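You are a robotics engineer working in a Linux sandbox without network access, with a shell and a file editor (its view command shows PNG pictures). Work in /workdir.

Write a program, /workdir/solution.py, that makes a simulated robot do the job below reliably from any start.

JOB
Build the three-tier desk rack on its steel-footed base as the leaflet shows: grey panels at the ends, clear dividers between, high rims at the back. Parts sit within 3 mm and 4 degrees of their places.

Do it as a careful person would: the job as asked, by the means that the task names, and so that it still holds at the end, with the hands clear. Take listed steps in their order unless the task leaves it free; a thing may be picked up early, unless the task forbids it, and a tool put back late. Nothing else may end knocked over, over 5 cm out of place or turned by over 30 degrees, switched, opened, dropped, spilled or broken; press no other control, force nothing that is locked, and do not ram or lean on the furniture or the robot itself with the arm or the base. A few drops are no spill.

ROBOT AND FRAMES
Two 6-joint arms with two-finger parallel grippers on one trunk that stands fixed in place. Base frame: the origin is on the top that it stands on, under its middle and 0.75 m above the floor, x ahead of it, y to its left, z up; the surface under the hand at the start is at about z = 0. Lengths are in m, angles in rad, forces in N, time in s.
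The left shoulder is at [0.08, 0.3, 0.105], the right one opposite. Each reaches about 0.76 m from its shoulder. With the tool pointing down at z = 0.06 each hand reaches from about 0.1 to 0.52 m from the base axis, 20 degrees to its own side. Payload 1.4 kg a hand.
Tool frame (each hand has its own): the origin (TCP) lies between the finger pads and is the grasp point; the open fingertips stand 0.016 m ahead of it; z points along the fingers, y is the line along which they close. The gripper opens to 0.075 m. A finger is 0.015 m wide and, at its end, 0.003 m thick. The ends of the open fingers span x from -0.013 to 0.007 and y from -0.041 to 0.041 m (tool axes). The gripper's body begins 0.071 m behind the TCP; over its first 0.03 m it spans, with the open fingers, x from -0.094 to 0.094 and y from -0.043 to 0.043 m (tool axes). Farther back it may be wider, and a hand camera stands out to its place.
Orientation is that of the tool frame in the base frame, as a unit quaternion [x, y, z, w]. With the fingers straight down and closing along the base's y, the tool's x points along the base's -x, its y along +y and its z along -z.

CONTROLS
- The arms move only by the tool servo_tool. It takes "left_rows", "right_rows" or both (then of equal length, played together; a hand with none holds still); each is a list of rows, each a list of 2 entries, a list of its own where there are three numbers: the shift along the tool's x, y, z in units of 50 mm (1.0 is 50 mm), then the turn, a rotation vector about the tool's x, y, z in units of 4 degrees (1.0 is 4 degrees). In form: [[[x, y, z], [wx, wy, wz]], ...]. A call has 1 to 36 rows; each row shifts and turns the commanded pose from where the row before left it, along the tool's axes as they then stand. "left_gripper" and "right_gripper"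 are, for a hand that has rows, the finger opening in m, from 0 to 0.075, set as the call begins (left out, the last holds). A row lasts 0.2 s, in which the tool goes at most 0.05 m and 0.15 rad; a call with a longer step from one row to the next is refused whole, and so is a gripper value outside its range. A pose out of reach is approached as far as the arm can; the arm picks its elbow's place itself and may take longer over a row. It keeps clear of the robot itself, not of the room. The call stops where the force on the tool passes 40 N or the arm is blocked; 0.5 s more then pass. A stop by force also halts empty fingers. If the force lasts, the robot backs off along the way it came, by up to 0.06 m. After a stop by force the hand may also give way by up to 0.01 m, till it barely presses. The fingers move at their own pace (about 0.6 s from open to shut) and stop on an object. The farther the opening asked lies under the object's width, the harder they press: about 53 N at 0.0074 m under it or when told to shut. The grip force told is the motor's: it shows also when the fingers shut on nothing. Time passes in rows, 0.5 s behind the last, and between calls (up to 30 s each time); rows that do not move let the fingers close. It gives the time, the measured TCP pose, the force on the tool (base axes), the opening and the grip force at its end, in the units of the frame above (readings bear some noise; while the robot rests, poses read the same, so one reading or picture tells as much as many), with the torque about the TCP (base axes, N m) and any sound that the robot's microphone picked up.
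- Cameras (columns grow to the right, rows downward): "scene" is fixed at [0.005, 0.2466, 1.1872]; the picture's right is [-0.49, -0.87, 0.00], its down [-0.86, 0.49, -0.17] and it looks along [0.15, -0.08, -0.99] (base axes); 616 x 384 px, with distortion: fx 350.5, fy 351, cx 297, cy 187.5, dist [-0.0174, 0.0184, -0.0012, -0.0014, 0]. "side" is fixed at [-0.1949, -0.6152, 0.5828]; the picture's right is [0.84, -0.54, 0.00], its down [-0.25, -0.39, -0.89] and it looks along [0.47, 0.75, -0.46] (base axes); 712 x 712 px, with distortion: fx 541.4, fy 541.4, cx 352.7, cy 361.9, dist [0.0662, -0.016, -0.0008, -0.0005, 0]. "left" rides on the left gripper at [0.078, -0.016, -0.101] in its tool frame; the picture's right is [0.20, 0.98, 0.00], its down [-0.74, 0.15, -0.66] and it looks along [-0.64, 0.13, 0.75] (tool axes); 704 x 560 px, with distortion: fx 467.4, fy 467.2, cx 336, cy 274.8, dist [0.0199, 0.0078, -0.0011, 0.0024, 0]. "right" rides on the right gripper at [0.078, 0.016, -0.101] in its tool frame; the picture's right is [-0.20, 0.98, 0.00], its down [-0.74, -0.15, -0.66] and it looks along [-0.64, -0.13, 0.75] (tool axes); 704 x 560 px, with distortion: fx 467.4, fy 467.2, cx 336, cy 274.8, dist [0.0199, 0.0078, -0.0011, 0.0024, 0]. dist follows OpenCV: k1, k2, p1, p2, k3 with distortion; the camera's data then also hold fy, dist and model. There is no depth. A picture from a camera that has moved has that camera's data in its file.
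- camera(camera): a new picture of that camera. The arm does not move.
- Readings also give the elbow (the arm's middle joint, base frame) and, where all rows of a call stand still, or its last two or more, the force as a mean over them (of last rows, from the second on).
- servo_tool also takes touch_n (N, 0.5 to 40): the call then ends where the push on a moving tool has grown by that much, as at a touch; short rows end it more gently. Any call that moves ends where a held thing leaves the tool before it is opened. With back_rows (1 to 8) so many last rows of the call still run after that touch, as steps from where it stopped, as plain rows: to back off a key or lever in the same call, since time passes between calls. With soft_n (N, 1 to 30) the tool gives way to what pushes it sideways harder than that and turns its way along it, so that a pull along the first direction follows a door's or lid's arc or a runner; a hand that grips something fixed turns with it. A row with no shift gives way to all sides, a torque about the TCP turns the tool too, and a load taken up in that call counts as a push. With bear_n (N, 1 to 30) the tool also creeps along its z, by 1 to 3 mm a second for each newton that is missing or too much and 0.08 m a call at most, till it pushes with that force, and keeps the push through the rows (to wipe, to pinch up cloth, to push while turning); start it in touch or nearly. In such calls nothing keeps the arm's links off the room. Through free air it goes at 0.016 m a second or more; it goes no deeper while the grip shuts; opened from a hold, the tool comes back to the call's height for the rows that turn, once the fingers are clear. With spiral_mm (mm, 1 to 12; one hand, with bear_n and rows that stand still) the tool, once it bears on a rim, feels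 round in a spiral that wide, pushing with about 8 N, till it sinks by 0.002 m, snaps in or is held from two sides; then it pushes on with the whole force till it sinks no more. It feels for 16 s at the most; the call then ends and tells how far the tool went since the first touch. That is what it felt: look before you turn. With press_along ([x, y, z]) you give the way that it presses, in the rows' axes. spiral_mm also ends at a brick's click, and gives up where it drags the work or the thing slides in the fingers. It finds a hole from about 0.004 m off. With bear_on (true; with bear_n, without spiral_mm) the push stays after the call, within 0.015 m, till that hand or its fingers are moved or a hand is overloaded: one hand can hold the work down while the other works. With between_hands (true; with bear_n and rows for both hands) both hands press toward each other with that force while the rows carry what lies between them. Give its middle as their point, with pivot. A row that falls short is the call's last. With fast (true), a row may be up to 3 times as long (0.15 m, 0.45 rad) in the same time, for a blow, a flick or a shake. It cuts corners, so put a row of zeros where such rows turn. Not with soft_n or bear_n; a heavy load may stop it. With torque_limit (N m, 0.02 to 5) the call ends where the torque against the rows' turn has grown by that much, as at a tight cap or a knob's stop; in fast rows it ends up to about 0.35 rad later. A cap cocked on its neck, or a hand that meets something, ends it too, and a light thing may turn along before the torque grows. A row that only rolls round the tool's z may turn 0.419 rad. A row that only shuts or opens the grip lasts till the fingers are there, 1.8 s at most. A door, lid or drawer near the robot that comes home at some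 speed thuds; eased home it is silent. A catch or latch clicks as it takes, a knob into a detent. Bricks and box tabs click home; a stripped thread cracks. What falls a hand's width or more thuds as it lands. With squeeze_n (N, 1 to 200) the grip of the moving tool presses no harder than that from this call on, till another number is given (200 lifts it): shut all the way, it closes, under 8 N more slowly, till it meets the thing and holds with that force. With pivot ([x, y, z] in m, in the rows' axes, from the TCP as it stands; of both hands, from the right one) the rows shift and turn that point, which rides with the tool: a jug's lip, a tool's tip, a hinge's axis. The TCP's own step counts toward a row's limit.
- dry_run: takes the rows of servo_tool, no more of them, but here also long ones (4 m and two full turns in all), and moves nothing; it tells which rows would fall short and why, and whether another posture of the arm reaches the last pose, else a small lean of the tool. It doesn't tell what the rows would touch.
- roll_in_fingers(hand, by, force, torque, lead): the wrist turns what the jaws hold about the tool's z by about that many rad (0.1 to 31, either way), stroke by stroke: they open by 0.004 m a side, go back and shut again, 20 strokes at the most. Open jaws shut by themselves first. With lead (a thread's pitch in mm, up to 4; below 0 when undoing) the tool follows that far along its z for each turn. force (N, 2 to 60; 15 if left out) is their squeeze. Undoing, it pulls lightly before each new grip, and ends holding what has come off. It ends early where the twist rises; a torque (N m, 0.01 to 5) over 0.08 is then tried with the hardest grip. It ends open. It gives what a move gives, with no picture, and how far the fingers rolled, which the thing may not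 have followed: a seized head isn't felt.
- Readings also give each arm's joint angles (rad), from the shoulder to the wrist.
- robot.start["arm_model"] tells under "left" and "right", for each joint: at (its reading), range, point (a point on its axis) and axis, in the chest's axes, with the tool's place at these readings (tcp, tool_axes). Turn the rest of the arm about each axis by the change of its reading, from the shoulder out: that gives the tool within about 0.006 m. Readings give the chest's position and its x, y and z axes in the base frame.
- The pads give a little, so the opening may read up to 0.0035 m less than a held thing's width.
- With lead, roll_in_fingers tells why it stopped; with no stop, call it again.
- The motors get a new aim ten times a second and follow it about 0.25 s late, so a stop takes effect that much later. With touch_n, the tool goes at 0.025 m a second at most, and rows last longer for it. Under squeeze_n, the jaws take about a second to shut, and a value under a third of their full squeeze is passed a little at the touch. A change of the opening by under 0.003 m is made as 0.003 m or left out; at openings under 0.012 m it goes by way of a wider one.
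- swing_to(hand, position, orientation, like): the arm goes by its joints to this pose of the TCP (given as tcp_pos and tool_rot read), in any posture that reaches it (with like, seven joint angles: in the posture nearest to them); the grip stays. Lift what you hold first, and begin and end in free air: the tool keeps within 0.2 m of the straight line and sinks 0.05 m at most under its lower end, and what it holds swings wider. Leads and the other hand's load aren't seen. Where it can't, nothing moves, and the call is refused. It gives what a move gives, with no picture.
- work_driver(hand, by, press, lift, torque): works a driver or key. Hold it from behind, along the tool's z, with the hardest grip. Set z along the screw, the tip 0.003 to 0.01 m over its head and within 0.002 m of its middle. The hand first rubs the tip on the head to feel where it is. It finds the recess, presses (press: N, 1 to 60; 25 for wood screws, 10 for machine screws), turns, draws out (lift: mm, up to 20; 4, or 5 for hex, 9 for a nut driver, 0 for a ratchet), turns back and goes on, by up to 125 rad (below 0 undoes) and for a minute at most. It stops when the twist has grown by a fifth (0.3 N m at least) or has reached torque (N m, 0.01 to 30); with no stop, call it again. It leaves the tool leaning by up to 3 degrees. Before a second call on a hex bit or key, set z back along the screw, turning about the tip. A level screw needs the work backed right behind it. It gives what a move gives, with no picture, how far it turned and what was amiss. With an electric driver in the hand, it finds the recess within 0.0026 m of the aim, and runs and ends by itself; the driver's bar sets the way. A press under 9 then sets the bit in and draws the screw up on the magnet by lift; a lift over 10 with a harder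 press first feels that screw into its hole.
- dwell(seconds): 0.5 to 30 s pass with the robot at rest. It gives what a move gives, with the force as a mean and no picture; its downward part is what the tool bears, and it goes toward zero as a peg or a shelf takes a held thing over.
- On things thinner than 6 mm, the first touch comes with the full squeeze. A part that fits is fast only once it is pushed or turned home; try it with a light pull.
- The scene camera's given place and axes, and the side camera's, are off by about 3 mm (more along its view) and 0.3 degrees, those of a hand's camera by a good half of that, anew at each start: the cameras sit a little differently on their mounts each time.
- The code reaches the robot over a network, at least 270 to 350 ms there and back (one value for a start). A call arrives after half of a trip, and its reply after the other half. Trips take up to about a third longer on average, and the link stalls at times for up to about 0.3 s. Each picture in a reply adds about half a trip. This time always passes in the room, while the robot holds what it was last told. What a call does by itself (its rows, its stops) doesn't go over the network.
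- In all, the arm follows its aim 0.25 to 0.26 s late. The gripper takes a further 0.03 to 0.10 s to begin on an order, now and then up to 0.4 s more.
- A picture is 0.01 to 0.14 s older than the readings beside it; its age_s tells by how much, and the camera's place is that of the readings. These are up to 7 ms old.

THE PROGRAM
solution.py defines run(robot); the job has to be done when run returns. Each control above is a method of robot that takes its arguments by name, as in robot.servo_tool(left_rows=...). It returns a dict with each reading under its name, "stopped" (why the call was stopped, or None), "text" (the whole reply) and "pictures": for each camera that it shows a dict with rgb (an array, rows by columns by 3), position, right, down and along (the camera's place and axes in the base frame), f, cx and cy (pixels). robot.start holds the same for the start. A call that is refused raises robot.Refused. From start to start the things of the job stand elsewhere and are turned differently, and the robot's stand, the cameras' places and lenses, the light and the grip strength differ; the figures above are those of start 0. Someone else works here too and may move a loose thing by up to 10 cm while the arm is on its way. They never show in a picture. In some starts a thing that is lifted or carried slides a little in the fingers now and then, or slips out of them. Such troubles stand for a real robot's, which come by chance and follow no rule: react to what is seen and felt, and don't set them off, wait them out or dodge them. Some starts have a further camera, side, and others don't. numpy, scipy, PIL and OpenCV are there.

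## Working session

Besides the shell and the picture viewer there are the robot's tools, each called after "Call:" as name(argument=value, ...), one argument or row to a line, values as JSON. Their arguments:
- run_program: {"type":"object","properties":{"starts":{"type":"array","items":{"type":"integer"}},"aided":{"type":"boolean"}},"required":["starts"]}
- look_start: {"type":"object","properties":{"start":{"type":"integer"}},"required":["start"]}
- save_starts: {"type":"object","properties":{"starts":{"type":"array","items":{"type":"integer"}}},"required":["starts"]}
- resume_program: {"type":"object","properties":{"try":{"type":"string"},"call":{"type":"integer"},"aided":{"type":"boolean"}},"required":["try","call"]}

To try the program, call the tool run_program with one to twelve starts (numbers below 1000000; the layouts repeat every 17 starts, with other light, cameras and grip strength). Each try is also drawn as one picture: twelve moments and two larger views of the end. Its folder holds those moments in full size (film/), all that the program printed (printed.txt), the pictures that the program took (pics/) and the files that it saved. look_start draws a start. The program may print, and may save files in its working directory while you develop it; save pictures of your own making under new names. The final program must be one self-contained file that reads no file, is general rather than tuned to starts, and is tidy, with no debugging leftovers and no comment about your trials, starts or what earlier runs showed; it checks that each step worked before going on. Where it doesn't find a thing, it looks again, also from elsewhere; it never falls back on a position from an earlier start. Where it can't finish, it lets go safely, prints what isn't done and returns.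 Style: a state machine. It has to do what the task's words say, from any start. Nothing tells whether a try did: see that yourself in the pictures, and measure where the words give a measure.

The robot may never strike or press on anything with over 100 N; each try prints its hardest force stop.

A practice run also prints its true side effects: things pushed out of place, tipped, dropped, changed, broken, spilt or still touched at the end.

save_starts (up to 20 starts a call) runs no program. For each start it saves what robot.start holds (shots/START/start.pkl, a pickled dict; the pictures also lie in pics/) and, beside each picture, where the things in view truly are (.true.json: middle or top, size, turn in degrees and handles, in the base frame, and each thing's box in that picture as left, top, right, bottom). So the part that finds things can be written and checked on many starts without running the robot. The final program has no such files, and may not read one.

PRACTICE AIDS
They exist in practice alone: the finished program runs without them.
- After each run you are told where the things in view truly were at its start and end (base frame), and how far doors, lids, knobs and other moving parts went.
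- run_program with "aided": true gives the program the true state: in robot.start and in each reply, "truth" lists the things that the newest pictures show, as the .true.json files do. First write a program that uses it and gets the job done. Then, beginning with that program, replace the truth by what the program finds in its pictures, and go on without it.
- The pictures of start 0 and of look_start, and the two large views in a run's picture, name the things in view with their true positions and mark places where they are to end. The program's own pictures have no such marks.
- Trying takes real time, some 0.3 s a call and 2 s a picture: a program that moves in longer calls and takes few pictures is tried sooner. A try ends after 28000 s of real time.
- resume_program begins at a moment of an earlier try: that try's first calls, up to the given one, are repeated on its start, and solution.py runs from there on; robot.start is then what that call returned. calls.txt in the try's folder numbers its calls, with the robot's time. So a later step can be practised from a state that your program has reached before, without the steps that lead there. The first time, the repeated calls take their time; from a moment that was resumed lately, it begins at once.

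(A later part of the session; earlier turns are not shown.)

```bash
cd /workdir && ls . src dev runs && wc -l src/* dev/*.py && cat src/a_geometry.py
```

```text
.:
dev
pics
runs
shots
solution.py
src
start0
view

dev:
base0.py
bl.pkl
build.sh
d7.pkl
dbg.py
e1.py
e2.py
e3.py
e4.py
e5.py
e6.py
enh.py
fake.py
fit4.pkl
kin0.py
lay.py
lib0.py
mont.py
mv0.py
off.py
rec.pkl
sets.pkl
t1.py
t10.py
t11.py
t12.py
t13.py
t14.py
t15.py
t16.py
t17.py
t2.py
t3.py
t4.py
t5.py
t6.py
t7.py
t8.py
t9.py
trk0.py
vis0.py

runs:
002_start3
003_start3
004_start9
005_start14
006_start5
007_start9
008_start6
008_start8

src:
a_geometry.py
b_shapes.py
c_vision.py
d_world.py
e_arm.py
f_plan.py
   183 src/a_geometry.py
   100 src/b_shapes.py
   217 src/c_vision.py
   129 src/d_world.py
   155 src/e_arm.py
   161 src/f_plan.py
    27 dev/base0.py
    64 dev/dbg.py
    33 dev/e1.py
    24 dev/e2.py
    34 dev/e3.py
    31 dev/e4.py
    52 dev/e5.py
    18 dev/e6.py
     8 dev/enh.py
    35 dev/fake.py
    32 dev/kin0.py
     8 dev/lay.py
    59 dev/lib0.py
    14 dev/mont.py
    39 dev/mv0.py
    14 dev/off.py
    12 dev/t1.py
    22 dev/t10.py
    22 dev/t11.py
    11 dev/t12.py
    19 dev/t13.py
    21 dev/t14.py
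    10 dev/t15.py
    18 dev/t16.py
    22 dev/t17.py
    22 dev/t2.py
    19 dev/t3.py
    31 dev/t4.py
    28 dev/t5.py
    22 dev/t6.py
    36 dev/t7.py
    24 dev/t8.py
    18 dev/t9.py
   153 dev/trk0.py
    21 dev/vis0.py
  1968 total
"""Builds the three-tier desk rack with two soft, coarsely calibrated arms.

Edge models of the parts are fitted to the camera pictures, and one Kalman filter holds
the places of the parts together with the errors of the arms and cameras. A planner picks
grips that reach both ends of each move, and a state machine works through the leaflet.
Poses are 4x4 matrices; lengths are in m and angles in rad.
"""
import itertools

import cv2
import numpy as np
from numpy.linalg import inv, norm
from scipy.sparse.csgraph import dijkstra
from scipy.spatial.transform import Rotation

X, Y, Z = np.eye(3)
DEG = np.pi / 180
SIDES = ("left", "right")


# ---------------------------------------------------------------- poses

def frame(shift=(0, 0, 0), turn=(0, 0, 0)):
    """Pose from a shift and a rotation vector; both may be stacks."""
    shift, turn = np.broadcast_arrays(np.asarray(shift, float), np.asarray(turn, float))
    pose = np.zeros(shift.shape[:-1] + (4, 4))
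    matrices = Rotation.from_rotvec(turn.reshape(-1, 3).copy()).as_matrix()
    pose[..., :3, :3] = matrices.reshape(turn.shape + (3,))
    pose[..., :3, 3] = shift
    pose[..., 3, 3] = 1
    return pose


def about(axis, angle):
    return frame(turn=np.multiply.outer(angle, axis))


def twist(pose):
    """Shift and rotation vector of a pose, as six numbers."""
    return np.r_[pose[:3, 3], Rotation.from_matrix(pose[:3, :3]).as_rotvec()]


def untwist(six):
    return frame(six[..., :3], six[..., 3:])


def carry(pose, points):
    return np.asarray(points) @ np.swapaxes(pose[..., :3, :3], -1, -2) + pose[..., None, :3, 3]


def adjoint(pose):
    """Takes a small twist from a pose's own frame to the frame that the pose is given in."""
    turn, shift = pose[:3, :3], pose[:3, 3]
    return np.block([[turn, np.cross(shift, turn.T).T], [np.zeros((3, 3)), turn]])


def heading(pose):
    return np.arctan2(pose[..., 1, 0], pose[..., 0, 0])


def wrap(angle):
    return (angle + np.pi) % (2 * np.pi) - np.pi


def lift(pose, height):
    return frame(np.multiply.outer(height, Z)) @ pose


def unit(vector):
    return vector / (norm(vector, axis=-1, keepdims=True) + 1e-12)


def sigmas(mm, degrees):
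    return np.r_[np.broadcast_to(mm, 3) / 1000, np.broadcast_to(degrees, 3) * DEG]


# ---------------------------------------------------------------- the arms' build

COLUMN = {"left": np.array([0.06, 0.3, 0.105]), "right": np.array([0.06, -0.3, 0.105])}
READ_SIGN = {"left": np.array([-1, 1, 1, 1, 1, 1]), "right": np.array([1, 1, 1, 1, -1, -1])}
SHOULDER, UPPER_ARM, FOREARM, FOREARM_BEND, WRIST = 0.02, 0.264, 0.2522, 1.8107, 0.0743
AXES = np.array([Z, Y, Y, Y, X, Z])
FOREARM_END = FOREARM * np.array([np.cos(FOREARM_BEND), 0, np.sin(FOREARM_BEND)])
LINKS = [frame(), frame(SHOULDER * X), frame(UPPER_ARM * Z), frame(FOREARM_END, -np.pi * Y),
         frame(-WRIST * Z), frame()]
DOWN = about(Y, np.pi)
FLANGE = DOWN @ frame([0.0441, 0, 0.1659])
LOW = np.array([-2.58, -1.536, 0.035, -1.536, -1.536, -2.059])
HIGH = np.array([2.58, 2.059, 3.054, 1.536, 1.536, 2.059])


def link_poses(side, joints):
    """Poses of the six links and of the tool."""
    pose, poses = frame(COLUMN[side]), []
    for j in range(6):
        pose = pose @ LINKS[j] @ about(AXES[j], joints[..., j])
        poses.append(pose)
    return poses + [pose @ FLANGE]


def tool_pose(side, joints):
    return link_poses(side, joints)[-1]


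def joint_twists(side, joints):
    """One column for each joint: the twist that it gives, in the base frame."""
    poses = link_poses(side, joints)
    return np.transpose([adjoint(pose)[:, 3:] @ axis for pose, axis in zip(poses, AXES)])


def solve_joints(side, tool):
    """Joint angles with the elbow up; far outside the limits where the pose is out of reach."""
    flange = tool @ inv(FLANGE)
    x, y, z = np.moveaxis(flange[..., :3, 3] - COLUMN[side], -1, 0)
    q1 = np.arctan2(y, x)
    m = about(Z, -q1) @ flange
    lean = np.arctan2(m[..., 0, 2], m[..., 2, 2])
    out, up = np.hypot(x, y) - SHOULDER + WRIST * np.sin(lean), z + WRIST * np.cos(lean)
    span = np.hypot(out, up)
    cosine = (UPPER_ARM ** 2 + span ** 2 - FOREARM ** 2) / (2 * UPPER_ARM * span)
    q2 = np.arctan2(out, up) - np.arccos(np.clip(cosine, -1, 1))
    rise = np.arctan2(up - UPPER_ARM * np.cos(q2), out - UPPER_ARM * np.sin(q2))
    q3 = np.where(abs(cosine) < 1, FOREARM_BEND - rise - q2, -9)
    q5 = np.arcsin(np.clip(-m[..., 1, 2], -1, 1))
    q6 = np.arctan2(m[..., 1, 0], m[..., 1, 1])
    return np.stack([q1, q2, q3, lean + np.pi - q2 - q3, q5, q6], -1)


def leeway(joints):
    return np.minimum(joints - LOW, HIGH - joints).min(-1)


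def balls(start, end, radius, count):
    return np.c_[np.linspace(start, end, count), np.full(count, radius)]


LINK_BALLS = [
    balls((0, 0, -0.07), (SHOULDER, 0, 0), 0.045, 3),
    balls((0, 0, 0.06), (0, 0, UPPER_ARM), 0.04, 5),
    balls((-0.06, 0, 0.01), FOREARM_END, 0.037, 6),
    balls((0.02, 0, -0.04), (0.052, 0, -WRIST), 0.038, 2),
    balls((0, 0, 0), (0, 0, -0.04), 0.035, 2),
    balls((0, 0, -0.045), (0, 0, -0.065), 0.033, 2),
]
FINGER_BALLS = np.vstack([
    balls((0.004, 0.002, 0.014), (-0.005, 0.002, 0.014), 0.002, 2),
    balls((0.003, 0.003, 0.004), (-0.012, 0.003, 0.004), 0.003, 3),
    balls((0.001, 0.005, -0.008), (-0.02, 0.005, -0.008), 0.005, 3),
    balls((-0.002, 0.009, -0.024), (-0.028, 0.009, -0.024), 0.009, 3),
    balls((-0.006, 0.013, -0.044), (-0.04, 0.013, -0.044), 0.013, 3),
    balls((-0.006, 0.013, -0.062), (-0.082, 0.013, -0.074), 0.013, 5),
])
BODY_BALLS = np.vstack([balls((-0.008, y, -0.08), (-0.08, y, -0.084), 0.015, 4)
                        for y in (-0.032, 0, 0.032)])


def hand_balls(mount, opening):
    """Balls (x, y, z, radius) that stand for the gripper and its camera, in the tool frame."""
    finger = FINGER_BALLS + [0, opening / 2, 0, 0]
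    camera = carry(mount, [(0, 0, -0.008)])[0]
    return np.vstack([finger, finger * [1, -1, 1, 1], BODY_BALLS, [np.r_[camera, 0.017]],
                      balls((-0.01, 0, -0.115), camera, 0.01, 5)])


def place_balls(pose, local):
    centres = carry(pose, local[:, :3])
    radii = np.broadcast_to(local[:, 3:], centres.shape[:-1] + (1,))
    return np.concatenate([centres, radii], -1)


def finger_hulls(opening):
    """Corner points of convex pieces that cover the gripper as its own camera sees it."""
    tip = [(6, 0, 16), (-7, 0, 16), (6, 3, 16), (6, 0, -9), (5, 9, -8), (-25, 0, -9)]
    blade = [(6, 0, -9), (5, 9, -8), (-25, 0, -9), (6, 0, -70), (5, 27, -44), (5, 27, -70),
             (-55, 0, -50), (-55, 26, -60), (-94, 0, -66), (-94, 26, -70)]
    slide = list(itertools.product((6, -20), (-35, 26), (-63, -80)))
    body = np.array(list(itertools.product((6, -94), (-45, 45), (-70, -110)))) / 1000
    tip, blade, slide = (np.array(p) / 1000 + opening / 2 * Y for p in (tip, blade, slide))
    return [tip, tip * [1, -1, 1], blade, blade * [1, -1, 1], slide, body]


POLE_BALLS = np.vstack([balls((0, 0, 0.02), (0, 0, 0.08), 0.05, 2),
                        balls((-0.02, 0, 0.12), (-0.16, 0, 0.5), 0.028, 12)])
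```

```bash
cd /workdir && cat src/b_shapes.py src/c_vision.py
```

```text
# ---------------------------------------------------------------- the parts' shapes (in mm)

class Shape:
    """Solid boxes, and points along the edges with the two faces that meet there."""

    def __init__(self, edges, boxes, black=False, spacing=2.5):
        start, end, face_a, face_b, dark = (np.array(column, float) for column in zip(*edges))
        counts = np.maximum(1, norm(end - start, axis=1) // spacing - 1).astype(int)
        edge = np.repeat(np.arange(len(edges)), counts)
        along = np.concatenate([np.arange(1, n + 1) / (n + 1) for n in counts])[:, None]
        self.points = (start[edge] + (end - start)[edge] * along) / 1000
        self.steps = ((end - start) / (counts[:, None] + 1))[edge] / 1000
        self.face_a, self.face_b, self.dark = face_a[edge], face_b[edge], dark[edge]
        self.black = np.full(len(edge), black)
        self.boxes = np.sort(np.array(boxes, float), axis=1) / 1000


def edge(start, end, face_a, face_b, dark=(0, 0, 0)):
    return start, end, face_a, face_b, dark


def block(x, y, bottom, top):
    """Edges and box of a block that is centred on the z axis."""
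    edges = []
    for s in (-1, 1):
        for z, face in ((bottom, -Z), (top, Z)):
            edges += [edge((-x, s * y, z), (x, s * y, z), s * Y, face),
                      edge((s * x, -y, z), (s * x, y, z), s * X, face)]
        edges += [edge((s * x, t * y, bottom), (s * x, t * y, top), s * X, t * Y) for t in (-1, 1)]
    return edges, [[(-x, -y, bottom), (x, y, top)]]


SLOTS = (-124.4, -36.2, 124.4)
FOOT = 8


def tray(footed):
    """A shelf or the base: origin under the middle of the plastic, +y toward the high rim."""
    x, y, rim, floor, wall, inner = 150, 51.9, 49.2, 27.7, 43.2, 46
    edges = [edge((-x, y, rim), (x, y, rim), Y, Z), edge((-x, inner, rim), (x, inner, rim), -Y, Z),
             edge((-x, y, 0), (x, y, 0), Y, -Z), edge((-x, -y, 0), (x, -y, 0), -Y, -Z),
             edge((-x, -y, floor - 0.4), (x, -y, floor - 0.4), -Y, Z)]
    boxes = [[(-x, inner, 0), (x, y, rim)], [(-x, -y, 0), (x, inner, floor)]]
    for s in (-1, 1):
        a, b, out = s * x, s * (x - 4.4), s * X
        edges += [edge((a, inner, rim), (a, y, rim), out, Z), edge((a, y, 0), (a, y, rim), out, Y),
                  edge((a, inner, wall), (a, inner, rim), out, -Y),
                  edge((a, -inner, wall), (a, inner, wall), out, Z),
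                  edge((b, -inner, wall), (b, inner, wall), -out, Z),
                  edge((a, -inner, wall), (b, -inner, wall), -Y, Z),
                  edge((a, -inner, floor), (a, -inner, wall), out, -Y),
                  edge((b, -inner, floor), (b, -inner, wall), -out, -Y),
                  edge((a, -y, 0), (a, y, 0), out, -Z), edge((a, -y, 0), (a, -y, floor), out, -Y),
                  edge((a, -y, floor), (a, -inner, floor), out, Z)]
        boxes.append([(a, -inner, 0), (b, inner, wall)])
        for slot in SLOTS:
            lip = slot + s * 4.45
            edges += [edge((lip, -inner, floor), (lip, inner, floor), Z, Z, -out),
                      edge((slot, -inner, floor), (lip, -inner, floor), Z, Z, Y)]
        for vent in np.r_[-99.8 + 12.83 * np.arange(4), -11.5 + 12.83 * np.arange(9)]:
            side, end, reach = vent + s * 2.27, vent + s * 6, s * 24.8 - 3.1
            edges += [edge((side - 6, -27.9, floor), (side + 6, 21.7, floor), Z, Z),
                      edge((end - 2.27, reach, floor), (end + 2.27, reach, floor), Z, Z)]
    if footed:
        boxes.append([(-155, -57, -FOOT), (155, 57, 0)])
    return Shape(edges, boxes, black=True)


def panel():
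    """A panel or divider: origin in its middle, x across its thickness, both ends tapered."""
    t, w, h, tip_t, tip_w, tip_h = 3.05, 45.6, 45.9, 2.35, 42.65, 49
    edges = []
    for s, u in itertools.product((-1, 1), repeat=2):
        face, flank = s * X + 0.25 * u * Z, s * Y + u * Z
        edges += [edge((s * t, u * w, -h), (s * t, u * w, h), s * X, u * Y),
                  edge((s * tip_t, -tip_w, u * tip_h), (s * tip_t, tip_w, u * tip_h), face, u * Z),
                  edge((-tip_t, s * tip_w, u * tip_h), (tip_t, s * tip_w, u * tip_h), flank, u * Z),
                  edge((-t, s * w, u * h), (t, s * w, u * h), flank, s * Y)]
        edges += [edge((s * t, v * w, u * h), (s * tip_t, v * tip_w, u * tip_h), face, v * Y + u * Z)
                  for v in (-1, 1)]
    return Shape(edges, [[(-t, -w, -h), (t, w, h)],
                         [(-tip_t, -tip_w, -tip_h), (tip_t, tip_w, tip_h)]])


def leaflet():
    """The leaning card: origin on the table under its middle, printed face toward -y."""
    x, foot, top, height = 210, -96, 60, 265
    front = np.array([0, -height, top - foot]) / 300
    corners = np.array([(-x, foot, 0), (x, foot, 0), (x, top, height), (-x, top, height)])
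    edges = [edge(corners[i - 1], corners[i], front, -front) for i in range(4)]
    boxes = [[(-x, foot + (top - foot) * i / 6, 0), (x, -foot, height * (i + 1) / 6)]
             for i in range(6)]
    return Shape(edges, boxes, spacing=6)


SHELF, BASE, PANEL, LEAFLET = tray(False), tray(True), panel(), leaflet()
HOLDER = Shape(*block(128, 40, 0, 25))
HOLDER_PLACES = [frame([0.044 * (i - 2.5), 0, 0.055]) for i in range(6)]


# ---------------------------------------------------------------- fitting shapes to pictures

EDGE_CONTRAST = 0.035


def camera_pose(data):
    u, _, v = np.linalg.svd(np.transpose([data["right"], data["down"], data["along"]]))
    pose = frame(data["position"])
    pose[:3, :3] = u @ v
    return pose


def blocked(eye, points, boxes, near=0.0, far=0.999, shrink=2e-4):
    """Whether the line from the eye (0) through each point (1) meets a box from near to far."""
    ray = (points - eye)[:, None]
    ray = np.where(abs(ray) < 1e-9, 1e-9, ray)
    a, b = (boxes[:, 0] + shrink - eye) / ray, (boxes[:, 1] - shrink - eye) / ray
    enter, leave = np.minimum(a, b).max(2), np.maximum(a, b).min(2)
    return ((enter < leave) & (enter < far) & (leave > near)).any(1)


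class Picture:
    """One picture with its lens; `robot_depth` tells where the robot is in the way."""

    def __init__(self, name, data):
        self.name, self.rgb = name, np.ascontiguousarray(data["rgb"])
        self.focus = np.array([data["f"], data.get("fy", data["f"])], float)
        self.centre = np.array([data["cx"], data["cy"]], float)
        self.distortion = np.array(data.get("dist", np.zeros(5)), float)
        self.given_pose = camera_pose(data)
        smooth = cv2.GaussianBlur(self.rgb.astype(np.float32), (0, 0), 0.7)
        self.log = cv2.GaussianBlur(np.log(smooth + 15), (0, 0), 0.5)
        self.robot_depth, self.maps = None, None

    def project(self, points):
        x, y = np.moveaxis(points[..., :2] / np.maximum(points[..., 2:], 1e-4), -1, 0)
        k1, k2, p1, p2, k3 = self.distortion
        r = np.minimum(x * x + y * y, 2)
        bent = np.stack([x * k + 2 * p1 * x * y + p2 * (r + 2 * x * x),
                         y * k + p1 * (r + 2 * y * y) + 2 * p2 * x * y], -1)
        return np.clip(bent * self.focus + self.centre, -2e4, 2e4)

    def ray(self, pixel):
        return unit(np.r_[(pixel - self.centre) / self.focus, 1])

    def lookup(self, image, pixels):
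        height, width = image.shape[:2]
        return image[np.clip(pixels[..., 1].round(), 0, height - 1).astype(int),
                     np.clip(pixels[..., 0].round(), 0, width - 1).astype(int)]

    def shows(self, points):
        return (points[..., 2] > 0.02) & (
            points[..., 2] < self.lookup(self.robot_depth, self.project(points)))

    def cover(self, hulls, spheres):
        """Marks the robot, given as convex pieces and balls in the camera's frame."""
        pieces = [(hull[:, 2].min(), self.project(hull), 0) for hull in hulls]
        for ball in spheres[spheres[:, 2] > 0.03]:
            radius = self.focus[0] * ball[3] * norm(ball[:3]) / ball[2] ** 2
            pieces.append((ball[2] - ball[3], self.project(ball[None, :3]), min(radius, 900)))
        depth = np.full(self.rgb.shape[:2], 99, np.float32)
        for near, pixels, radius in sorted(pieces, key=lambda piece: -piece[0]):
            if radius:
                cv2.circle(depth, [int(c) for c in pixels[0]], int(radius), float(near), -1)
            else:
                cv2.fillConvexPoly(depth, cv2.convexHull(np.int32(pixels)), float(near))
        grow = 17 if self.name in SIDES else 7
        depth = cv2.erode(depth, cv2.getStructuringElement(cv2.MORPH_ELLIPSE, (grow, grow)))
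        self.robot_depth = np.pad(depth[3:-3, 3:-3], 3)

    def edge_maps(self):
        """Half-size maps of edge strength: 16 directions, then 8 of either sign."""
        if self.maps is None:
            grey = cv2.GaussianBlur(self.log.mean(2), (0, 0), 1)
            gx, gy = cv2.Sobel(grey, -1, 1, 0) / 8, cv2.Sobel(grey, -1, 0, 1) / 8
            size = np.hypot(gx, gy) + 1e-9
            strength = size ** 2 / (size ** 2 + EDGE_CONTRAST ** 2)
            maps = []
            for angle in np.arange(16) * np.pi / 8:
                match = np.maximum((gx * np.cos(angle) + gy * np.sin(angle)) / size, 0) ** 8
                spread = cv2.dilate(np.float32(strength * match), np.ones((3, 3)))
                maps.append(cv2.GaussianBlur(spread, (0, 0), 1.5))
            maps = np.array(maps)
            maps = np.r_[maps, 0.8 * np.maximum(maps[:8], maps[8:])]
            maps = np.where(self.robot_depth < 0.12, np.float32(0.2), maps)[:, ::2, ::2]
            self.maps = np.pad(maps, ((0, 0), (70, 70), (70, 70)), constant_values=0.2)
        return self.maps


class Outline:
    """The edge points of some shapes that a picture should show, for one pose of them.

    `parts` and `screens` are lists of (shape, pose): the first in the frame that `pose`
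    takes to the camera's, the second, which only hide things, in the camera's own.
    """

    def __init__(self, picture, parts, pose, screens):
        self.picture, self.pose = picture, pose
        placed = [(shape, pose @ place) for shape, place in parts]
        columns = []
        for shape, at in placed:
            eye, seen = inv(at)[:3, 3], carry(at, shape.points)
            a = ((eye - shape.points) * shape.face_a).sum(1) > 0
            b = ((eye - shape.points) * shape.face_b).sum(1) > 0
            i = np.flatnonzero((a | b) & picture.shows(seen))
            for other, there in placed + screens:
                back = inv(there)
                i = i[~blocked(back[:3, 3], carry(back, seen[i]), other.boxes,
                               shrink=2e-4 if there is at else -5e-4)]
            dark = shape.dark[i].copy()
            rim = shape.black[i] & (a ^ b)[i] & ~blocked(eye, shape.points[i], shape.boxes, 1.001, 9)
            dark[rim] = -(shape.face_a + shape.face_b)[i][rim]
            columns.append(np.c_[seen[i], shape.steps[i] @ at[:3, :3].T, dark @ at[:3, :3].T])
        self.points, steps, dark = np.split(np.vstack(columns), 3, axis=1)
        self.pixels = picture.project(self.points)
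        along = (picture.project(self.points + 0.1 * steps) - self.pixels) * 10
        self.weight = np.minimum(norm(along, axis=1) / 4, 1.5)
        self.along = unit(along)
        self.normal = self.along[:, ::-1] * [-1, 1]
        toward_dark = picture.project(self.points + 1e-4 * dark) - self.pixels
        self.polarity = -np.sign((toward_dark * self.normal).sum(1))

    def search(self, spread):
        """For each point: offset to the likeliest edge, its certainty, and the match in place."""
        reach = int(2.5 * spread + 2)
        steps = np.arange(-reach, reach + 1.0)
        grid = (self.pixels[:, None, None] + self.normal[:, None, None] * steps[:, None, None]
                + self.along[:, None, None] * np.array([[-2], [0], [2]]))
        grid = np.float32(grid).reshape(len(grid), -1, 2)
        profile = cv2.remap(self.picture.log, grid, None, cv2.INTER_LINEAR,
                            borderMode=cv2.BORDER_REPLICATE).reshape(len(grid), -1, 3, 3).mean(2)
        slope = (profile[:, 2:] - profile[:, :-2]) / 2
        size = np.sqrt((slope ** 2).mean(2))
        a, b, c = size[:, :-2], size[:, 1:-1], size[:, 2:]
        offset = steps[2:-2] + np.clip((a - c) / 2 / np.minimum(a - 2 * b + c, -1e-9), -0.5, 0.5)
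        strength = np.where((b >= a) & (b > c), b * b / (b * b + EDGE_CONTRAST ** 2), 0)
        strength *= np.where(slope.sum(2)[:, 1:-1] * self.polarity[:, None] < 0, 0.15, 1)
        odds = strength ** 2 * np.exp(-0.5 * (offset / spread) ** 2)
        best = np.arange(len(odds)), odds.argmax(1)
        match = (strength * np.exp(-0.5 * (offset / 1.2) ** 2)).max(1)
        return offset[best], odds[best] / (odds.sum(1) + 0.1), match

    def jacobian(self):
        """Pixels along each normal for a small twist of the shapes."""
        scaled, depth = self.normal * self.picture.focus, self.points[:, 2:]
        rate = np.c_[scaled, -(scaled * self.points[:, :2]).sum(1, keepdims=True) / depth] / depth
        rate = rate @ self.pose[:3, :3]
        return np.c_[rate, np.cross(carry(inv(self.pose), self.points), rate)]

    def best_shift(self, reach):
        """Score and turn of the camera for the best shift of the whole outline."""
        direction = np.round(np.arctan2(*self.normal.T[::-1]) / (np.pi / 8)).astype(int)
        layer = np.where(self.polarity == 0, 16 + direction % 8,
                         (direction + 8 * (self.polarity < 0)) % 16)
        maps, r = self.picture.edge_maps(), int(reach) // 2
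        total = np.zeros((2 * r + 1, 2 * r + 1), np.float32)
        cells = np.round(self.pixels / 2).astype(int) + 70
        for (u, v), k, weight in zip(cells[::2], layer[::2], self.weight[::2]):
            total += np.float32(weight) * maps[k, v - r:v + r + 1, u - r:u + r + 1]
        v, u = np.unravel_index(total.argmax(), total.shape)
        middle = self.pixels.mean(0)
        shifted = middle + 2 * np.array([u - r, v - r])
        turn = np.cross(self.picture.ray(middle), self.picture.ray(shifted))
        return total.max() / (self.weight[::2].sum() + 20), frame(turn=turn)


class Fit:
    """The best pose of some shapes in a picture, given a guess and its covariance."""

    def __init__(self, picture, parts, guess, covariance, screens, rng):
        self.pose, self.score, self.support, self.information = guess, 0.0, 0.0, np.zeros((6, 6))
        self.guess, self.prior = guess, inv(covariance)
        self.outline = lambda pose: Outline(picture, parts, pose, screens)
        first = self.outline(guess)
        self.expected = first.weight.sum()
        if self.expected < 8:
            return
        jacobian = first.jacobian()
        doubt = np.sqrt(np.percentile(((jacobian @ covariance) * jacobian).sum(1), 75))
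        starts = [guess]
        if doubt > 2:
            tries = rng.multivariate_normal(np.zeros(6), covariance, int(min(4 + 2 * doubt, 36)))
            starts += self.rough(first, tries, np.clip(3.5 * doubt, 10, 130))
        for start in starts:
            self.refine(start, (4, 3, 2, 1.5, 1, 1) if doubt > 1.5 else (2, 1.5, 1, 1))

    def rough(self, first, tries, reach):
        middle, found = first.points.mean(0), []
        for change in np.vstack([np.zeros(6), tries]):
            pose = self.guess @ untwist(change)
            moved = carry(pose @ inv(self.guess), [middle])[0]
            pose = frame(turn=np.cross(unit(moved), unit(middle))) @ pose
            outline = self.outline(pose)
            if outline.weight.sum() >= 8:
                score, turn = outline.best_shift(reach)
                found.append((score, turn @ pose))
        return [pose for _, pose in sorted(found, key=lambda item: -item[0])[:5]]

    def refine(self, pose, spreads):
        for spread in spreads:
            outline = self.outline(pose)
            if outline.weight.sum() < 8:
                return
            offset, certainty, match = outline.search(spread)
            jacobian = outline.jacobian()
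            weighted = jacobian.T * certainty * outline.weight / (1 + spread) ** 2
            information = weighted @ jacobian
            pull = weighted @ offset - self.prior @ twist(inv(self.guess) @ pose)
            pose = pose @ untwist(np.linalg.solve(information + self.prior, pull))
        change = twist(inv(self.guess) @ pose)
        support = match @ outline.weight
        score = support / (outline.weight.sum() + 5) - 0.004 * change @ self.prior @ change
        if score > self.score:
            self.pose, self.score, self.support, self.information = pose, score, support, information
```

```bash
cd /workdir && cat src/d_world.py src/e_arm.py
```

```text
# ---------------------------------------------------------------- what is believed

class Trouble(Exception):
    """A step did not go as planned."""


class Thing:
    """Something with a pose relative to a parent: another thing, an arm or (None) the room."""

    def __init__(self, world, name, shape, pose, sigma, parent=None):
        self.world, self.name, self.shape = world, name, shape
        self.slot = world.enlist(self, 6)
        self.put(pose, sigma, parent)

    def put(self, pose, sigma, parent=None):
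        self.pose, self.parent = pose, parent
        self.world.reset(self.slot, sigma)

    def loosen(self, sigma):
        self.world.covariance[self.slot, self.slot] += np.diag(sigma ** 2)

    def nudge(self, change):
        self.pose = self.pose @ untwist(change)

    def where(self):
        return self.parent.where() @ self.pose if self.parent else self.pose

    def sensitivity(self):
        """The twist of this thing in the base frame for a change of the filter's state."""
        rates = self.parent.sensitivity() if self.parent else np.zeros((6, self.world.size))
        rates[:, self.slot] = adjoint(self.where())
        return rates

    def family(self):
        return [self] + [member for thing in self.world.things if thing.parent is self
                         for member in thing.family()]


class World:
    """The Kalman filter over all things, cameras and arms."""

    def __init__(self, robot):
        self.robot, self.rng = robot, np.random.default_rng(0)
        self.covariance, self.size, self.members, self.things = np.zeros((0, 0)), 0, [], []
        self.arms = {side: Arm(self, side) for side in SIDES}
        self.cameras, self.lenses = {}, {}
        for name, data in robot.start["pictures"].items():
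            arm = self.arms.get(name)
            pose, sigma = ((arm.mount, sigmas([1.5, 1.5, 2], 0.2)) if arm else
                           (camera_pose(data), sigmas([3, 3, 8], 0.35)))
            self.cameras[name] = Thing(self, name, None, pose, sigma, arm)
            self.lenses[name] = Picture(name, data)

    def enlist(self, member, count):
        self.covariance = np.pad(self.covariance, (0, count))
        self.members.append(member)
        self.size += count
        return slice(self.size - count, self.size)

    def reset(self, slot, sigma):
        self.covariance[slot, :] = self.covariance[:, slot] = 0
        self.covariance[slot, slot] = np.diag(sigma ** 2)

    def add(self, *arguments):
        self.things.append(Thing(self, *arguments))
        return self.things[-1]

    def picture(self, name):
        picture = Picture(name, self.robot.camera(camera=name)["pictures"][name])
        if name in self.arms:
            arm = self.arms[name]
            arm.moved_to(solve_joints(name, picture.given_pose @ inv(arm.mount)))
        self.cover(picture, self.cameras[name].where())
        return picture

    def cover(self, picture, eye):
        hulls, spheres = [], [POLE_BALLS]
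        for side, arm in self.arms.items():
            if side == picture.name:
                back, mirror = inv(self.cameras[side].pose), [1, 1 if side == "left" else -1, 1]
                hulls = [carry(back, hull * mirror) for hull in finger_hulls(arm.width)]
            else:
                spheres.append(arm.balls(arm.joints()))
        picture.cover(hulls, place_balls(inv(eye), np.vstack(spheres)))

    def staging(self, eye, things):
        """For an Outline of some things: their shapes, the first one's pose, all other shapes."""
        at = things[0].where()
        parts = [(thing.shape, inv(at) @ thing.where()) for thing in things]
        screens = [(other.shape, inv(eye) @ other.where())
                   for other in self.things if other not in things]
        return parts, inv(eye) @ at, screens

    def fit(self, picture, things, slack=None):
        """Fits things, as one rigid body with the first, to a picture."""
        camera, lead = self.cameras[picture.name], things[0]
        parts, guess, screens = self.staging(camera.where(), things)
        rates = adjoint(inv(lead.where())) @ (lead.sensitivity() - camera.sensitivity())
        ray = inv(guess)[:3, 3]
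        noise = np.diag(sigmas(0.2 + 0.5 * norm(ray), 0.15) ** 2) * len(things)
        noise[:3, :3] += np.outer(ray, ray) * 0.003 ** 2
        if slack is not None:
            noise += np.diag(slack ** 2)
        covariance = rates @ self.covariance @ rates.T + noise
        fit = Fit(picture, parts, guess, covariance, screens, self.rng)
        fit.rates = rates
        return fit

    def accept(self, fit):
        gain = self.covariance @ fit.rates.T @ fit.prior
        change = gain @ twist(inv(fit.guess) @ fit.pose)
        self.covariance -= gain @ (inv(fit.prior) - inv(fit.prior + fit.information)) @ gain.T
        self.covariance = (self.covariance + self.covariance.T) / 2
        for member in self.members:
            member.nudge(change[member.slot])

    def see(self, picture, things, least=0.45):
        fit = self.fit(picture, things)
        found = fit.score > least and fit.support > 20
        if found:
            self.accept(fit)
        return found

    def doubt(self, thing, other):
        """Standard deviations of a thing's pose relative to another."""
        rates = adjoint(inv(thing.where())) @ (thing.sensitivity() - other.sensitivity())
        return np.sqrt(np.diag(rates @ self.covariance @ rates.T))


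# ---------------------------------------------------------------- moving one arm

PLAY = np.array([0.007, 0.013, 0.0155, 0.0135, 0.011, 0.0105])
STIFFNESS = np.array([80, 80, 80, 20, 10, 10])
LINK_MASSES = [(1, 1.2, (0, 0, 0.13)), (2, 1.0, (-0.04, 0, 0.12)), (3, 0.45, (0.02, 0, -0.04)),
               (4, 0.4, (0, 0, -0.02)), (6, 0.6, (-0.035, 0, -0.085))]
WEIGHTS = {PANEL: (0.06, (0, 0, 0)), SHELF: (0.2, (0, 0.005, 0.02))}
OFFSET_SIGMA = np.array([1, 1, 1.5, 1.5, 1.5, 2.5]) * DEG
SAG_SIGMA = np.array([0.01, 0.1, 0.2, 1, 1, 1]) * DEG
SLACK_SIGMA = np.array([0.25, 0.3, 0.3, 0.35, 0.35, 0.35]) * DEG


class Arm:
    """One arm. Its true joint angles are the read ones plus an offset, a sag under weight and
    a slack that changes as it moves; the read ones trail the aim by the friction's play."""

    def __init__(self, world, side):
        self.world, self.side, start = world, side, world.robot.start
        self.slot, self.errors = world.enlist(self, 18), np.zeros(18)
        world.reset(self.slot, np.r_[OFFSET_SIGMA, SAG_SIGMA, SLACK_SIGMA])
        tool = frame(start[f"{side}_tcp_pos"],
                     Rotation.from_quat(start[f"{side}_tool_rot"]).as_rotvec())
        self.mount = inv(tool) @ camera_pose(start["pictures"][side])
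        self.read = solve_joints(side, tool)
        self.width, self.opening = start[f"{side}_width"], start[f"{side}_width"]
        self.aim, self.adrift, self.load = self.read.copy(), True, None
        self.play, self.bias, self.way = PLAY.copy(), np.zeros(6), np.zeros(6)

    def torques(self, joints, masses):
        poses, torque = link_poses(self.side, joints), np.zeros(6)
        for link, mass, centre in masses:
            point = carry(poses[link], [centre])[0]
            for j in range(min(link + 1, 6)):
                moment = np.cross(point - poses[j][:3, 3], -9.8 * mass * Z)
                torque[j] += moment @ poses[j][:3, :3] @ AXES[j]
        return torque

    def payload(self):
        if self.load is None or self.load.shape not in WEIGHTS:
            return []
        mass, centre = WEIGHTS[self.load.shape]
        return [(6, mass, carry(self.load.pose, [centre])[0])]

    def error_terms(self, joints):
        sag = np.diag(self.torques(joints, LINK_MASSES + self.payload()))
        return np.c_[np.eye(6), sag, np.eye(6)]

    def joints(self):
        return self.read + self.error_terms(self.read) @ self.errors

    def where(self):
        return tool_pose(self.side, self.joints())

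    def sensitivity(self):
        rates = np.zeros((6, self.world.size))
        rates[:, self.slot] = joint_twists(self.side, self.joints()) @ self.error_terms(self.read)
        return rates

    def nudge(self, change):
        self.errors += change

    def balls(self, joints, opening=None):
        hand = hand_balls(self.mount, self.width if opening is None else opening)
        return np.concatenate([place_balls(pose, local) for pose, local in
                               zip(link_poses(self.side, joints), LINK_BALLS + [hand])], -2)

    def moved_to(self, read):
        """Takes a new reading; the farther the arm went, the less is known of its slack."""
        step = abs(read - self.read)
        kept = np.exp(-np.minimum(step, 0.02) * 10 - norm(step) * 2)
        slack, covariance = slice(self.slot.start + 12, self.slot.stop), self.world.covariance
        covariance[slack, :] *= kept[:, None]
        covariance[:, slack] *= kept
        covariance[slack, slack] += np.diag((1 - kept ** 2) * SLACK_SIGMA ** 2)
        self.errors[12:] *= kept
        self.read = read

    def take(self, reply):
        for side, arm in self.world.arms.items():
            angles = np.array(reply[f"{side}_joint angles"])[[0, 1, 3, 4, 5, 6]]
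            if arm is self:
                arm.moved_to((angles - [0, 0, 0, 0, np.pi / 2, 0]) * READ_SIGN[side])
            arm.width = reply[f"{side}_width"]
        if reply["stopped"] or "out of reach" in reply["text"]:
            self.aim, self.adrift = self.read.copy(), True
            raise Trouble(f"the {self.side} arm stopped: {reply['stopped'] or 'out of reach'}")

    def send(self, aims, rest=1):
        """Plays joint aims as rows of the tool, and some still rows after them."""
        rows, last = [], tool_pose(self.side, self.aim)
        for aim in aims:
            aim = np.clip(aim, LOW + 0.012, HIGH - 0.012)
            step = twist(inv(last) @ tool_pose(self.side, aim))
            count = int(max(norm(step[:3]) / 0.045, norm(step[3:]) / 0.14)) + 1
            for pose in tool_pose(self.side, np.linspace(self.aim, aim, count + 1)[1:]):
                step, last = twist(inv(last) @ pose), pose
                rows.append([(step[:3] / 0.05).tolist(), (step[3:] / (4 * DEG)).tolist()])
            self.aim = aim
        rows += [[[0, 0, 0], [0, 0, 0]]] * rest
        for i in range(0, len(rows), 36):
            self.take(self.world.robot.servo_tool(**{f"{self.side}_rows": rows[i:i + 36],
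                                                     f"{self.side}_gripper": self.opening}))

    def anchor(self):
        """Makes the robot's commanded pose known again."""
        pose = tool_pose(self.side, self.aim)
        self.adrift, self.way, self.bias = False, np.zeros(6), np.zeros(6)
        try:
            self.take(self.world.robot.swing_to(
                hand=self.side, position=pose[:3, 3].tolist(),
                orientation=Rotation.from_matrix(pose[:3, :3]).as_quat().tolist()))
        except self.world.robot.Refused:
            self.adrift = True

    def follow(self, path, rest=1, learn=True):
        """Moves through true joint angles, taking up the play wherever a joint turns back."""
        aims, last, way = [], self.read, self.way
        for joints in path:
            wanted = joints - self.error_terms(joints) @ self.errors
            moves = abs(wanted - last) > 0.0012
            self.way = np.where(moves, np.sign(wanted - last), self.way)
            last = np.where(moves, wanted, last)
            droop = self.torques(joints, self.payload()) / STIFFNESS
            aims.append(wanted - droop + self.bias + self.way * self.play)
        small = norm(wanted - self.read) < 0.1
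        self.send(aims, rest)
        if learn:
            miss = np.clip(wanted - self.read, -0.03, 0.03) * (0.9 if small else 0.5)
            share = 0.5 * (small & (way * self.way < 0))
            self.play = np.clip(self.play + share * miss * self.way, 0.004, 0.025)
            self.bias = np.clip(self.bias + (1 - share) * miss, -0.06, 0.06)

    def line(self, goal, step=0.01):
        """Joint angles along the straight way from where the tool is to a pose."""
        start = self.where()
        change = twist(inv(start) @ goal)
        count = int(max(norm(change[:3]), 0.25 * norm(change[3:])) / step) + 1
        path = solve_joints(self.side, start @ untwist(np.outer(np.arange(1, count + 1) / count, change)))
        if leeway(path).min() < -0.05:
            raise Trouble(f"the {self.side} arm cannot reach")
        return path

    def settle(self, goal, within=0.001, tries=4, step=0.01):
        """Goes straight to a pose, and corrects till the readings agree."""
        for _ in range(tries):
            self.follow(self.line(goal, step))
            miss = twist(inv(self.where()) @ goal)
            if max(norm(miss[:3]), 0.12 * norm(miss[3:])) < within:
                break

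    def set_fingers(self, opening, rows=3):
        self.opening = opening
        self.send([], rows)
```

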